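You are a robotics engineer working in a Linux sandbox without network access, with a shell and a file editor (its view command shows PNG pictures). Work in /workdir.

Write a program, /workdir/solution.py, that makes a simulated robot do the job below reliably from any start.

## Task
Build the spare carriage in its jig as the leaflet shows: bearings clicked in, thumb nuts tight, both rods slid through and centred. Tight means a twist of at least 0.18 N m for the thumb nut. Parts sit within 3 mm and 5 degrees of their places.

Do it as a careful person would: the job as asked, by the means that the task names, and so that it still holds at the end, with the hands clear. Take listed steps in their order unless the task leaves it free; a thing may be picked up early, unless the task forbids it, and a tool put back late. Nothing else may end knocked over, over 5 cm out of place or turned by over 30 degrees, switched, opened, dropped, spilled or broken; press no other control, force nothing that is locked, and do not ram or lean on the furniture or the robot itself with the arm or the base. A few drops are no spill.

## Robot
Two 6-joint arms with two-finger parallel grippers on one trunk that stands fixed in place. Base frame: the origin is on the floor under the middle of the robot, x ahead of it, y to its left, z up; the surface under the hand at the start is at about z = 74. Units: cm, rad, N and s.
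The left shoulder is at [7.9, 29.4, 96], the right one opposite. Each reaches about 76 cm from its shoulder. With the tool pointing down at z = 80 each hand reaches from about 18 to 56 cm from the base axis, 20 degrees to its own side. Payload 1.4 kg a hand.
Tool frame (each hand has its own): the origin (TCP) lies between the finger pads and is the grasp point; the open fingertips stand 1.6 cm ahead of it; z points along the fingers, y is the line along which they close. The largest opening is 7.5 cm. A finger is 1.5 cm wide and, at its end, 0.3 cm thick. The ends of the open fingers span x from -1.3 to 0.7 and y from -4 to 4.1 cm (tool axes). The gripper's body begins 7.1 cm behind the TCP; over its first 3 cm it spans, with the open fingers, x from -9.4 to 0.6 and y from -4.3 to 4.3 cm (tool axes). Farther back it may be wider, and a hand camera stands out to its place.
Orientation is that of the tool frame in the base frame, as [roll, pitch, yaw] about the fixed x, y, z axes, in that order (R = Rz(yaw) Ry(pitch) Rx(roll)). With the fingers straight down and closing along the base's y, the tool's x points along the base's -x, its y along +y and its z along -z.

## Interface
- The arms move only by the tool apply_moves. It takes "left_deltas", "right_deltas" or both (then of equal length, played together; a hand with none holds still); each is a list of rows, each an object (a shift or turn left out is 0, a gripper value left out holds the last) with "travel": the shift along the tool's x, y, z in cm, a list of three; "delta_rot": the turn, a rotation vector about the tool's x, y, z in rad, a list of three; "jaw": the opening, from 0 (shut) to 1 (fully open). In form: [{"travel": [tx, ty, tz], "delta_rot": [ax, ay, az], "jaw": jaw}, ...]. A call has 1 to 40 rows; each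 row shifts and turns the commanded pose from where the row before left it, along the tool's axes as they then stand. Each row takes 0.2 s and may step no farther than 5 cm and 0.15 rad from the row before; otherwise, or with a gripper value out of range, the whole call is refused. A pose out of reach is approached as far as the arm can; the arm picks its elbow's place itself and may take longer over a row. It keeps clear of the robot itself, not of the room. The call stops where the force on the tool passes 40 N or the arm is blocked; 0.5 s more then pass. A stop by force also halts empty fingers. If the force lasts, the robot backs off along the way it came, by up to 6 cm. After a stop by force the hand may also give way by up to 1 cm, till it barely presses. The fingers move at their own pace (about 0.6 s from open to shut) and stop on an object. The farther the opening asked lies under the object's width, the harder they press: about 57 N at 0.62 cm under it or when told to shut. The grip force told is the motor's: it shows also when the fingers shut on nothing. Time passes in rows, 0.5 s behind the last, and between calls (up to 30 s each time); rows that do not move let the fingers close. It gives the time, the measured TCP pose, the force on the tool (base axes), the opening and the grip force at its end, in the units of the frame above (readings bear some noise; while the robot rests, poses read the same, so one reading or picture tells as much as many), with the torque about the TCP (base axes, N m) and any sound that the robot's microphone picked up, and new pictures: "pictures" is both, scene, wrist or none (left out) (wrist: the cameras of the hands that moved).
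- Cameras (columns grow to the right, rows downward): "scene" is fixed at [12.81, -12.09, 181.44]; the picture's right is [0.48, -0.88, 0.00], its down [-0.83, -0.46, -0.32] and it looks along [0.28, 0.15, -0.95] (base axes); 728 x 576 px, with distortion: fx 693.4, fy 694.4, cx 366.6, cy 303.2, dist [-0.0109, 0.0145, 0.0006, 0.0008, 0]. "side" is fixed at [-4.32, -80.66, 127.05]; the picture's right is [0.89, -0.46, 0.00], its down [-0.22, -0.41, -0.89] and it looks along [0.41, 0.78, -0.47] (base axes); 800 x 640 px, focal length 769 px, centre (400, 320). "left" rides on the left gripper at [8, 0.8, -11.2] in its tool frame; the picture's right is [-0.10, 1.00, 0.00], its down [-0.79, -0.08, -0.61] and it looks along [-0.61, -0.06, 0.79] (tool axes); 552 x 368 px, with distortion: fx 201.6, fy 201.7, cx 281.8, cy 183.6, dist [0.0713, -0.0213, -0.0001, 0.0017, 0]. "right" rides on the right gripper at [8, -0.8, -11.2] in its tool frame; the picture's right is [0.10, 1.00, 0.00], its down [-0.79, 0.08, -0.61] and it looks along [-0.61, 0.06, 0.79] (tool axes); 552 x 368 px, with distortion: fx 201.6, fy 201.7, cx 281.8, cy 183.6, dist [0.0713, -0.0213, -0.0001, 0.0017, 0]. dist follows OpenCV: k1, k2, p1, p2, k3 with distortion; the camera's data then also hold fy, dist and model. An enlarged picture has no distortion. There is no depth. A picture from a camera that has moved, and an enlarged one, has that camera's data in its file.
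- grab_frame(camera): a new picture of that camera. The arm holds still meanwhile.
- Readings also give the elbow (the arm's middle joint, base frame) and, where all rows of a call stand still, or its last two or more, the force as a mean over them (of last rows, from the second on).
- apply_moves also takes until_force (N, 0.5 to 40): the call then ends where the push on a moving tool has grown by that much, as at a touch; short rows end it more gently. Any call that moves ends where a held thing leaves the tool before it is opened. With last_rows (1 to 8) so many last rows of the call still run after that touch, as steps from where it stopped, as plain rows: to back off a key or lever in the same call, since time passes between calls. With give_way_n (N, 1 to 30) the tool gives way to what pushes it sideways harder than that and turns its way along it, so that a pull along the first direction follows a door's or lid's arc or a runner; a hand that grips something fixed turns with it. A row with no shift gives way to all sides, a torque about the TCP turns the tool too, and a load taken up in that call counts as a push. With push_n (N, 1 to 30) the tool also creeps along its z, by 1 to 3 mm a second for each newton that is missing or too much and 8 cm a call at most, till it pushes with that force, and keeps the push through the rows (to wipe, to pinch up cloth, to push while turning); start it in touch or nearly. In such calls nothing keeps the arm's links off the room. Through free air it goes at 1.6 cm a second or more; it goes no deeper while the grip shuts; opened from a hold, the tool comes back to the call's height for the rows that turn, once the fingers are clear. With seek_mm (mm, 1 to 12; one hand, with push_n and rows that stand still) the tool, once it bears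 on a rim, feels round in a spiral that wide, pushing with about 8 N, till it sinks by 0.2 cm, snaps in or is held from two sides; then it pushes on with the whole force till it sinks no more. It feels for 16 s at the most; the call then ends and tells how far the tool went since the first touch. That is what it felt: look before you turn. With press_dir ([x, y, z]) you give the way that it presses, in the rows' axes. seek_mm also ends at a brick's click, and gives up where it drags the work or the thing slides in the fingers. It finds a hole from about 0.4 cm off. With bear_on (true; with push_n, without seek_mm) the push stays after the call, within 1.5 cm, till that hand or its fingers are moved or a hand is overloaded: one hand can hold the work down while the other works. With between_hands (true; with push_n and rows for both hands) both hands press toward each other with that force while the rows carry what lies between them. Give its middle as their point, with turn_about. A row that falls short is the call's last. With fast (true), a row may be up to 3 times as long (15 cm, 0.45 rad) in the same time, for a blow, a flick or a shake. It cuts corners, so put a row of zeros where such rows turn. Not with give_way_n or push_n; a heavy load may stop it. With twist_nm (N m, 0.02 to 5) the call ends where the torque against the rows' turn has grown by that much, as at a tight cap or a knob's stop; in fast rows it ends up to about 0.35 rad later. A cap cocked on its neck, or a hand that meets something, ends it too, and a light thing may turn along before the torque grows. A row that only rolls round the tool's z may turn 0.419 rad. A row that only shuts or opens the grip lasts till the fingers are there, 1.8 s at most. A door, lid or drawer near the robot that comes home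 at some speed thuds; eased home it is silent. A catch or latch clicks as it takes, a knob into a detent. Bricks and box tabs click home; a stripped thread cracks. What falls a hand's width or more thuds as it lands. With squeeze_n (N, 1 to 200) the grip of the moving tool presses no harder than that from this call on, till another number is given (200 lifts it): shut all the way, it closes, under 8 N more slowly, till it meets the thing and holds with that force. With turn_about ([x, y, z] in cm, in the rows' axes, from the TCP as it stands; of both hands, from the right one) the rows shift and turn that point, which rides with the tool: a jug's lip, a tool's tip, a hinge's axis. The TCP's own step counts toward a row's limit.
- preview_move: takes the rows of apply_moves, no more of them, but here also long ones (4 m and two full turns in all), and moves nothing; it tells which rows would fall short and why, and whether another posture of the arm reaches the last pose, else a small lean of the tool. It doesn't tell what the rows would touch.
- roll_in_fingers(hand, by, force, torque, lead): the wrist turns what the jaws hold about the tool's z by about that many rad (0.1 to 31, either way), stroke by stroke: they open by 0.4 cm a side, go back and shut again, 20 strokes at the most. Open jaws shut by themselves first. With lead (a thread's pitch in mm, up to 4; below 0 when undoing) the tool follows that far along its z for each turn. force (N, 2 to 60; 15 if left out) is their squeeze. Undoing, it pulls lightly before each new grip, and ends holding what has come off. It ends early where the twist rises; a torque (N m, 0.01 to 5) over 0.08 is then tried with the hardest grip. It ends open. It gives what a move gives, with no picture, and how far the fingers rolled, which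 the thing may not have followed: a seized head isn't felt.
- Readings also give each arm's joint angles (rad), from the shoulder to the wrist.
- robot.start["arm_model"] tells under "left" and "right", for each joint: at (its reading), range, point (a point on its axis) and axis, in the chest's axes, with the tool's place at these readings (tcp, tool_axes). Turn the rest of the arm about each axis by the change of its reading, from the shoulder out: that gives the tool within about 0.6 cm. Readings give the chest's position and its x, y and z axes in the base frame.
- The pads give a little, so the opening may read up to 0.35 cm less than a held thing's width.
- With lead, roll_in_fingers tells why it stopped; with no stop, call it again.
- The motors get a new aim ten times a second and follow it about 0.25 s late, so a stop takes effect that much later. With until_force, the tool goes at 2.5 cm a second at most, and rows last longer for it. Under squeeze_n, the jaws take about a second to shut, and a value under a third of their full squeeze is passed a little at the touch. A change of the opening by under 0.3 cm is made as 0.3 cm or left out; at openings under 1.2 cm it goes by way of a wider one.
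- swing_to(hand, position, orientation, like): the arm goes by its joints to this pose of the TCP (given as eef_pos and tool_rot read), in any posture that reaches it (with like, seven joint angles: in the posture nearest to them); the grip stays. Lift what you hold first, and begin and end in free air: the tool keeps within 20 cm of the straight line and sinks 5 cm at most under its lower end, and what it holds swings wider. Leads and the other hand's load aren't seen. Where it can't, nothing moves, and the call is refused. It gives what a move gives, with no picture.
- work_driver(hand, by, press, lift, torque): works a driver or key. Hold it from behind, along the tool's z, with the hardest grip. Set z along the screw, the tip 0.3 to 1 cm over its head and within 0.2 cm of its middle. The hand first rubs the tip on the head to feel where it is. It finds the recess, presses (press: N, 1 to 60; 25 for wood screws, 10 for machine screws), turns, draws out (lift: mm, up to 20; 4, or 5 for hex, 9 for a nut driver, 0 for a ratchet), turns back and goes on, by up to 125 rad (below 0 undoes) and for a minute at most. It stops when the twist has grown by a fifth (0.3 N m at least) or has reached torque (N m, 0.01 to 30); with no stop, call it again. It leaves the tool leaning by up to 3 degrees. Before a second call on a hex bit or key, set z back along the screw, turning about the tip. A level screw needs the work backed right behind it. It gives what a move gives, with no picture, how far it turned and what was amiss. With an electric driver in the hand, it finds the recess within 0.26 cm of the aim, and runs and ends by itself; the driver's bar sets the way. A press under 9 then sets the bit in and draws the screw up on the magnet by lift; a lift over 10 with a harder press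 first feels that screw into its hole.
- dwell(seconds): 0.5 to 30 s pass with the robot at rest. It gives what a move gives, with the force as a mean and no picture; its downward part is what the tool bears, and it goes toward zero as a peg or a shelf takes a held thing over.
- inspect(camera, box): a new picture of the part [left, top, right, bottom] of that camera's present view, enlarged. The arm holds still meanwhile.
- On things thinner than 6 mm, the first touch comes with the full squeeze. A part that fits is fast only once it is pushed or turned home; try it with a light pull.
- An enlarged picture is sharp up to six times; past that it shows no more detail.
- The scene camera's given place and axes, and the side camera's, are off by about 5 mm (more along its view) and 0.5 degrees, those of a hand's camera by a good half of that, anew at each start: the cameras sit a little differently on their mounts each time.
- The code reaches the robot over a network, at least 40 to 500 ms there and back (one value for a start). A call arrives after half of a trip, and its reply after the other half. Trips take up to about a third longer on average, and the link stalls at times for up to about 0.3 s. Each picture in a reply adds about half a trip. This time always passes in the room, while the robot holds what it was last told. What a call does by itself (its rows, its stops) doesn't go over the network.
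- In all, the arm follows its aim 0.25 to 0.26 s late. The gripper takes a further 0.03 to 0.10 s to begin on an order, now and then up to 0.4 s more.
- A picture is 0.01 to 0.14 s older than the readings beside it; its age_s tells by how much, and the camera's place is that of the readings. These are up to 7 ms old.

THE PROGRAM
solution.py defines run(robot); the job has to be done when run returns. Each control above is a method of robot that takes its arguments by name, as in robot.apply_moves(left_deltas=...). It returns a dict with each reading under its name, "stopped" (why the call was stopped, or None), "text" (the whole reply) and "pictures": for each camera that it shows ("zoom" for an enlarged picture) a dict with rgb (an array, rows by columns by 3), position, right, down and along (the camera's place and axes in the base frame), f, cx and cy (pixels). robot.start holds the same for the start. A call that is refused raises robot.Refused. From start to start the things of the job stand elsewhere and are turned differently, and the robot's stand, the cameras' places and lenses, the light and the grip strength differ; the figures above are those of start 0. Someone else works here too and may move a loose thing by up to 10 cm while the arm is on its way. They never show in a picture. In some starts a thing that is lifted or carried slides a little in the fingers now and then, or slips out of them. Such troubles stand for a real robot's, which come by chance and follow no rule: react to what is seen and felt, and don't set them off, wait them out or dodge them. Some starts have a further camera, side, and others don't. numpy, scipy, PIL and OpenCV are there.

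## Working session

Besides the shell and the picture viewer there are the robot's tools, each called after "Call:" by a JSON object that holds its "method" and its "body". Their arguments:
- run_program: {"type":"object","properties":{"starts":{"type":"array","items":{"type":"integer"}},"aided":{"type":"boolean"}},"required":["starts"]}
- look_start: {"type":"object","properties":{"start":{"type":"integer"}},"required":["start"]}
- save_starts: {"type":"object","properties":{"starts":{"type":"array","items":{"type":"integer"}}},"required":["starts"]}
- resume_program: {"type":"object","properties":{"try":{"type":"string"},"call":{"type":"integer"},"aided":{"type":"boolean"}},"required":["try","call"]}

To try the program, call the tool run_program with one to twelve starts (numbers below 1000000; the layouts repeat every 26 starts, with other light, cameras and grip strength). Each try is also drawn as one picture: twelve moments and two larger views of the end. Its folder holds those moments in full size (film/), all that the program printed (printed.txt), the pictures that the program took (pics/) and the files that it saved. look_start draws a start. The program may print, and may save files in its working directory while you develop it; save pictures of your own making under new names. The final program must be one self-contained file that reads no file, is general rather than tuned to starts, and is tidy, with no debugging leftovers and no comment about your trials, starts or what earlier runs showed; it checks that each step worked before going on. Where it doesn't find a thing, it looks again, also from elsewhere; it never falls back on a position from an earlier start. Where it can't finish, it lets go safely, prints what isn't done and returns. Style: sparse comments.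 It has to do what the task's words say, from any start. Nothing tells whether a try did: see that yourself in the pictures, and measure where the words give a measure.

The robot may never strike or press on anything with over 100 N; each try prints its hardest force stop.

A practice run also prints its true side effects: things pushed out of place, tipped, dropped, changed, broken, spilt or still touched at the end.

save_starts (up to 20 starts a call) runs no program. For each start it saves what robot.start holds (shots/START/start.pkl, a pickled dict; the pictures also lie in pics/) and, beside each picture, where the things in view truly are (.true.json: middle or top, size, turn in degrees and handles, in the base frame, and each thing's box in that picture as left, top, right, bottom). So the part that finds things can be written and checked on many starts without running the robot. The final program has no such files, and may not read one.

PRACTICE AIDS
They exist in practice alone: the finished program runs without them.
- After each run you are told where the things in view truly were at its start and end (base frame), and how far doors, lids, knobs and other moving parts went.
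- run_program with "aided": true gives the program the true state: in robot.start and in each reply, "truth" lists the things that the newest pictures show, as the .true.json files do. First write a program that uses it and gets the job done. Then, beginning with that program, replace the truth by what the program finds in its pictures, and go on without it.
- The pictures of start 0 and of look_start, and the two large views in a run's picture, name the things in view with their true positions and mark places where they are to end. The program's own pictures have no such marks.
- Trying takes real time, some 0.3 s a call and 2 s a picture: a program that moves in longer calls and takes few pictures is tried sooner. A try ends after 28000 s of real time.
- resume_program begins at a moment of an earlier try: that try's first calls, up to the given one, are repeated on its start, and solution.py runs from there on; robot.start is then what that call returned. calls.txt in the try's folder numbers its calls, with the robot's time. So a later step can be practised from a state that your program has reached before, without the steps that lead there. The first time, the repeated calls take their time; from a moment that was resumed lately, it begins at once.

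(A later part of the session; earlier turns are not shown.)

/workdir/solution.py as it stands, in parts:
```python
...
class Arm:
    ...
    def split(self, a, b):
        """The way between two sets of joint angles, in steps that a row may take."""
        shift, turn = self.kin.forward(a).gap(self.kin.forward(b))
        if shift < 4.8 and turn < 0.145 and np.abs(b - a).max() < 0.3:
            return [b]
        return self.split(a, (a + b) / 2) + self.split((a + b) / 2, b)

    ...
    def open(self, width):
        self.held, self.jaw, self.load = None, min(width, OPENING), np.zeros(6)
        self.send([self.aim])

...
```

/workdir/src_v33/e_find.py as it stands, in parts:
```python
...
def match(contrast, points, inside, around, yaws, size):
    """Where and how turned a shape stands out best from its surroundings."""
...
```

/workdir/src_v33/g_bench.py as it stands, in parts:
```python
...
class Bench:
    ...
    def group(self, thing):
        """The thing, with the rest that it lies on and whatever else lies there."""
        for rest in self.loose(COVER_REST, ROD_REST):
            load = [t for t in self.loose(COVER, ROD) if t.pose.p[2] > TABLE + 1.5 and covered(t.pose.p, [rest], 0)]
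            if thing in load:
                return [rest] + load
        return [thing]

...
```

View /workdir/runs/033_start12491/film.png

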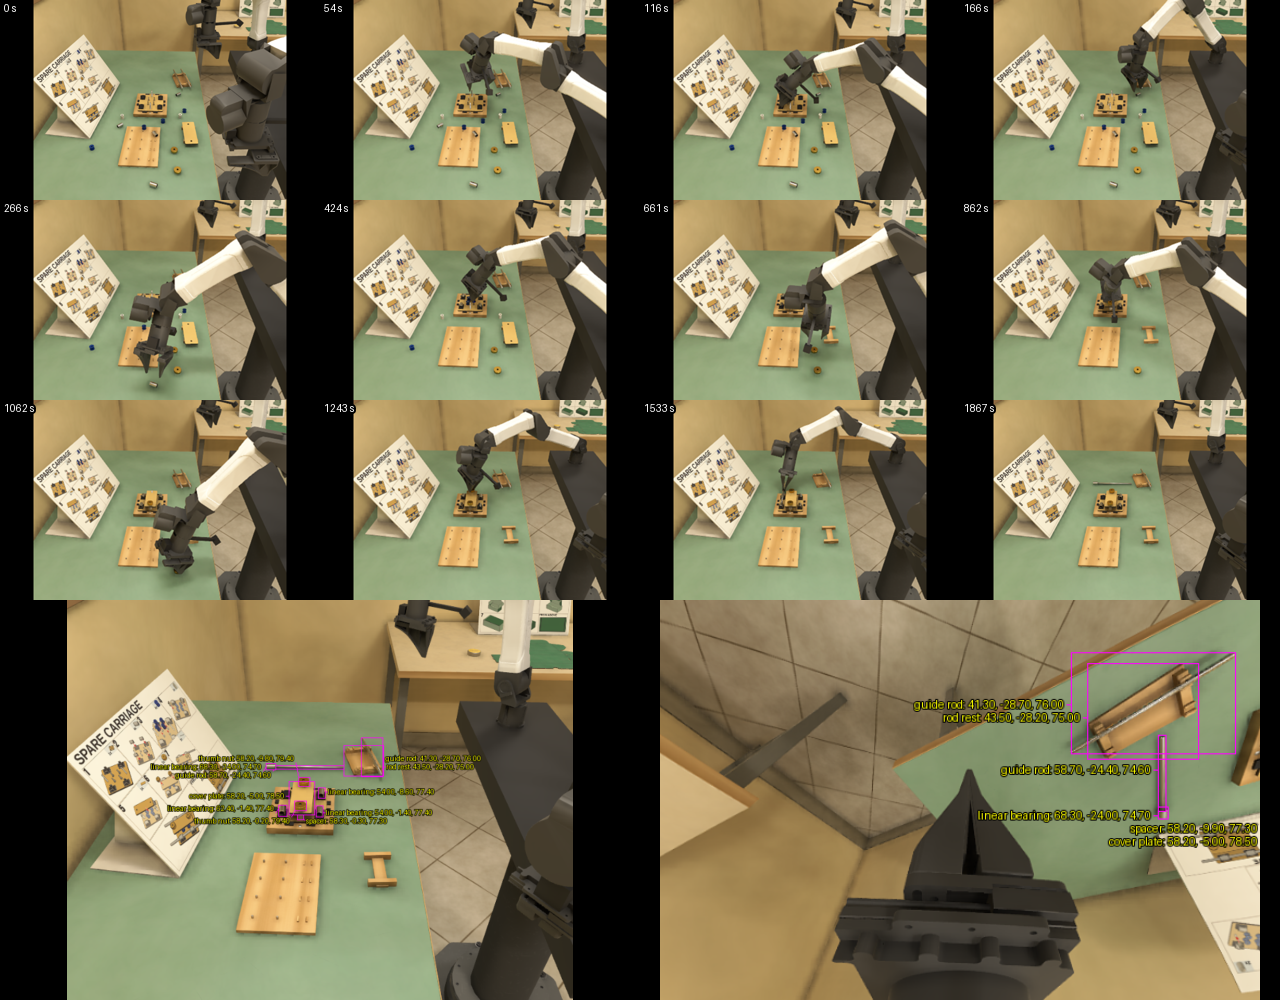

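```bash
cd /workdir && python3 - <<'P'
import glob,os,re
from PIL import Image,ImageDraw
import numpy as np
d='runs/033_start12491'
calls=[l.split() for l in open(d+'/calls.txt') if l[0].isdigit()]
ins=[(int(c[0]),float(c[1])) for c in calls if c[3]=='inspect']
pics=sorted(glob.glob(d+'/pics/*zoom*.png')+glob.glob(d+'/pics/*zoom*.jpg'))
print(len(ins),len(pics),sorted(os.listdir(d+'/pics'))[:8])
if len(pics)==len(ins):
    sel=[(t,p) for (n,t),p in zip(ins,pics) if 1225<t<1570]
else:
    sel=[(0,p) for p in pics[-200:-160]]
print([t for t,_ in sel])
sel=sel[::max(1,len(sel)//24+ (len(sel)%24>0))][:24]
W=Image.new('RGB',(6*300,4*200))
for i,(t,p) in enumerate(sel):
    im=Image.open(p).convert('RGB').resize((300,200)); ImageDraw.Draw(im).text((3,3),'%.0f'%t,fill=(255,255,0)); W.paste(im,(i%6*300,i//6*200))
W.save('/tmp/o.png')
runs=[r for r in sorted(glob.glob('runs/033_start*')) if '12491' not in r]
W=Image.new('RGB',(4*420,3*340))
for i,r in enumerate(runs):
    f=sorted(glob.glob(r+'/film/11_*'))[0]; im=Image.open(f).convert('RGB'); w,h=im.size
    im=im.resize((420,340)); ImageDraw.Draw(im).text((3,3),r[-5:],fill=(255,255,0)); W.paste(im,(i%4*420,i//4*340))
W.save('/tmp/p.png')
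P
cmp solution.py runs/033_start12480/solution.py && echo same; cat runs/033_start*/printed.txt | sort | uniq -c
```

```text
313 313 ['000_left.json', '000_left.png', '000_right.json', '000_right.png', '000_scene.json', '000_scene.png', '000_side.json', '000_side.png']
[1236.9, 1250.5, 1257.7, 1276.2, 1290.9, 1305.5, 1319.2, 1332.8, 1346.2, 1363.5, 1378.0, 1393.8, 1410.1, 1428.2, 1428.4, 1431.5, 1438.0, 1449.3, 1449.6, 1453.5, 1453.6, 1453.8, 1481.3, 1481.4, 1481.6, 1483.3, 1483.4, 1483.5, 1494.3, 1500.8, 1507.0, 1525.2, 1543.6, 1562.2]
same
      1 Stopped: no bearing could be found. Not in place: 1 x bearing, 2 x rod.
     11 The carriage is built.
```

View /tmp/o.png

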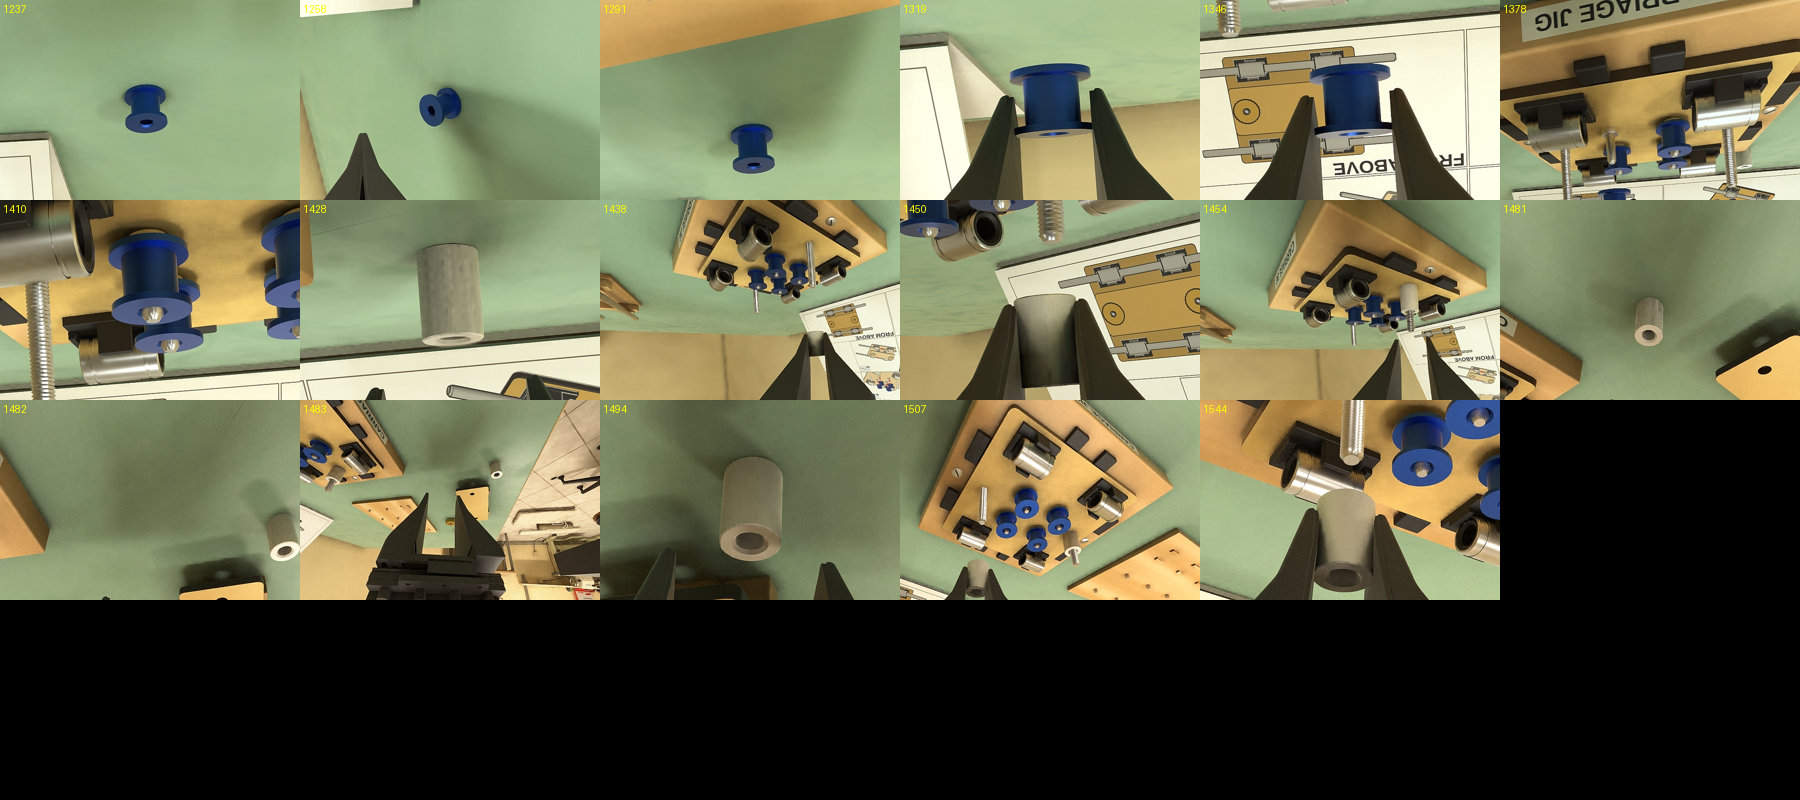

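View /tmp/p.png

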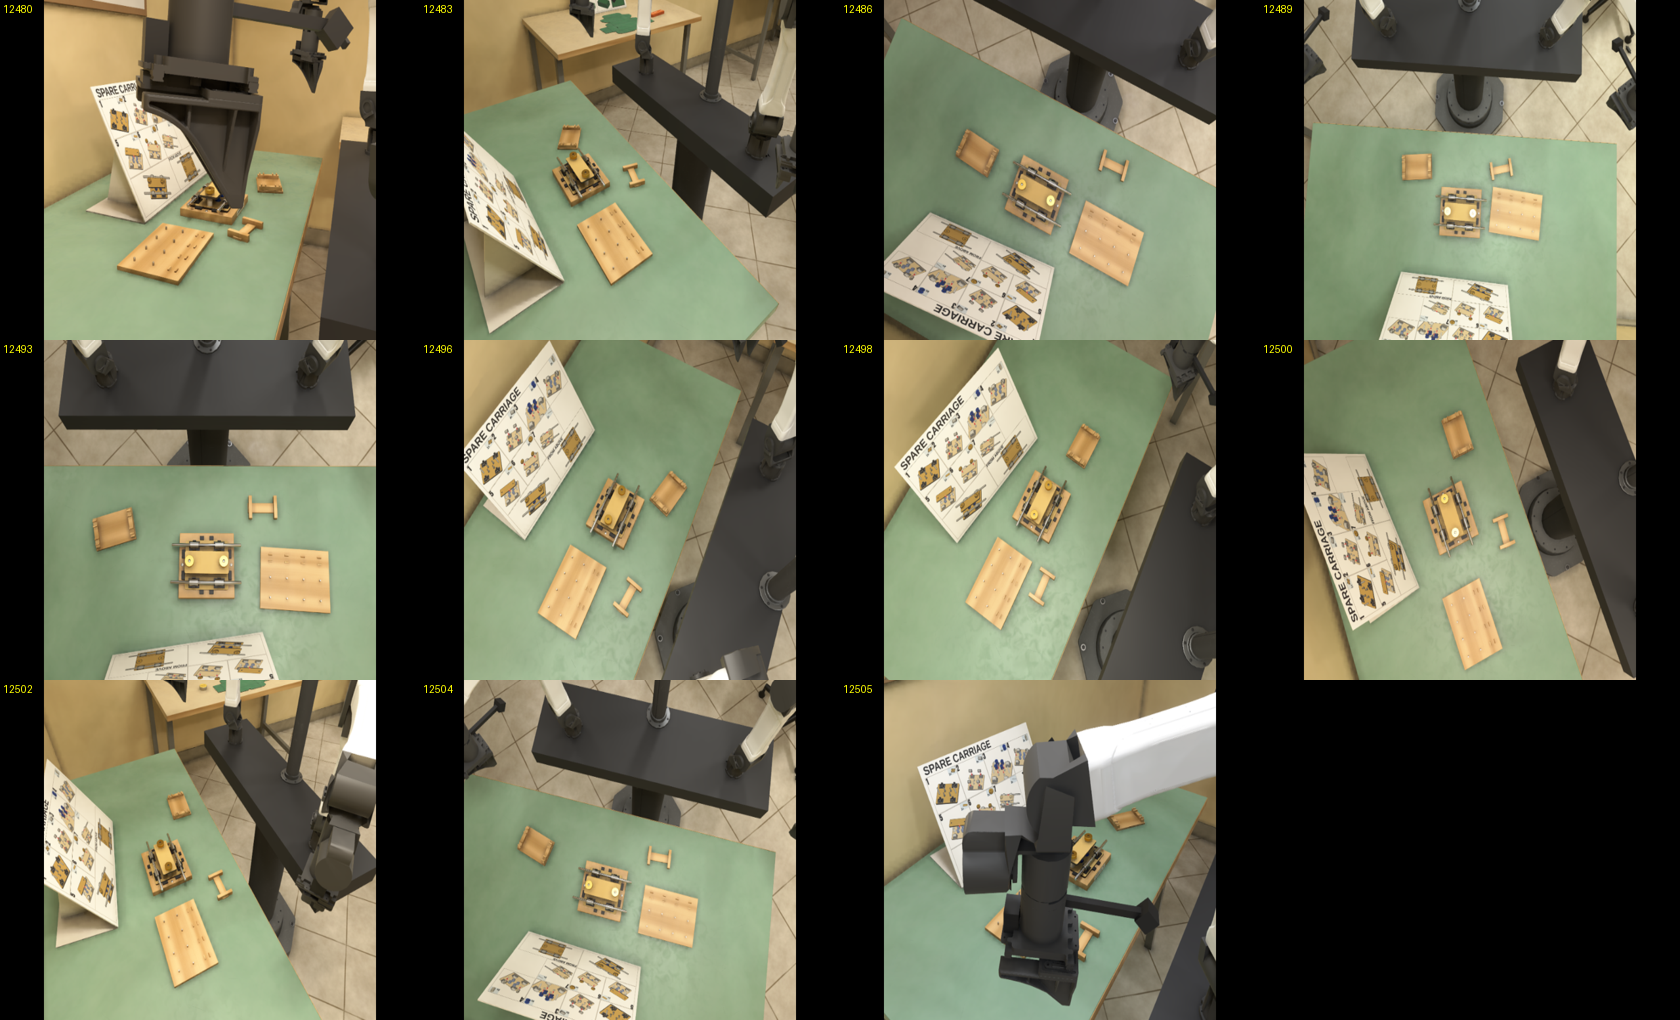

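```bash
cd /workdir && python3 - <<'P'
import glob,os,re
from PIL import Image,ImageDraw
d='runs/033_start12491'
calls=[l.split() for l in open(d+'/calls.txt') if l[0].isdigit()]
ins=[(int(c[0]),float(c[1])) for c in calls if c[3]=='inspect']
pics=sorted(glob.glob(d+'/pics/*zoom*.png'),key=lambda p:int(re.match(r'\d+',os.path.basename(p)).group()))
sel=[(t,p) for (n,t),p in zip(ins,pics) if 1195<t<1570]
sel=[s for i,s in enumerate(sel) if i==len(sel)-1 or sel[i+1][0]-s[0]>1][-24:]
W=Image.new('RGB',(6*300,4*200))
for i,(t,p) in enumerate(sel):
    im=Image.open(p).convert('RGB').resize((300,200)); ImageDraw.Draw(im).text((3,3),'%.0f'%t,fill=(255,255,0)); W.paste(im,(i%6*300,i//6*200))
W.save('/tmp/o.png')
P
```

```text
(no output)
```

View /tmp/o.png

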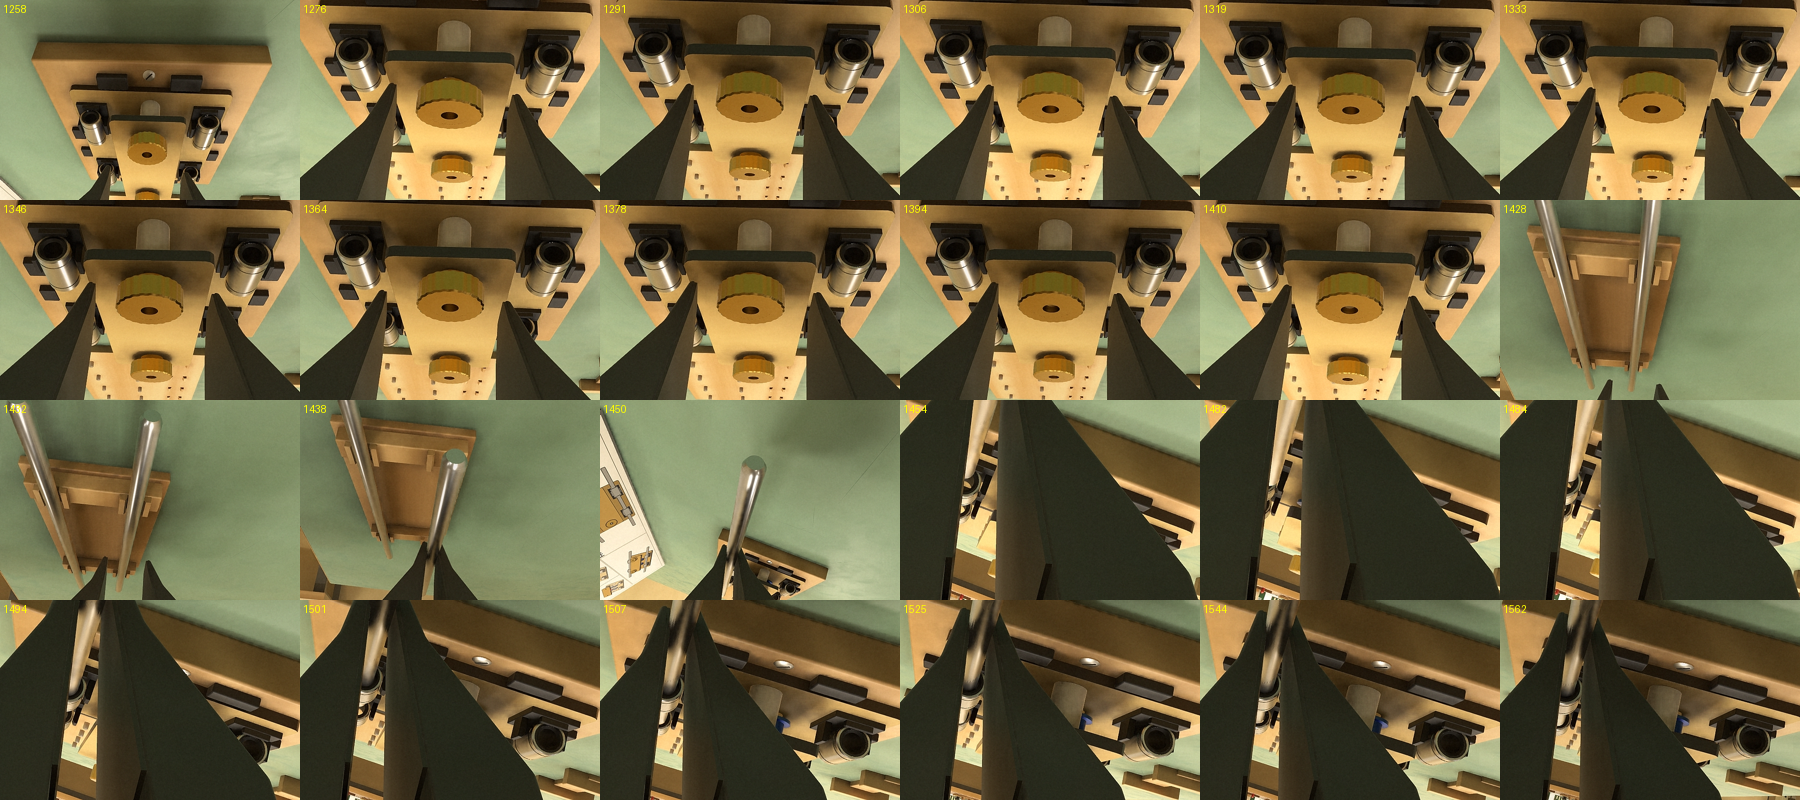

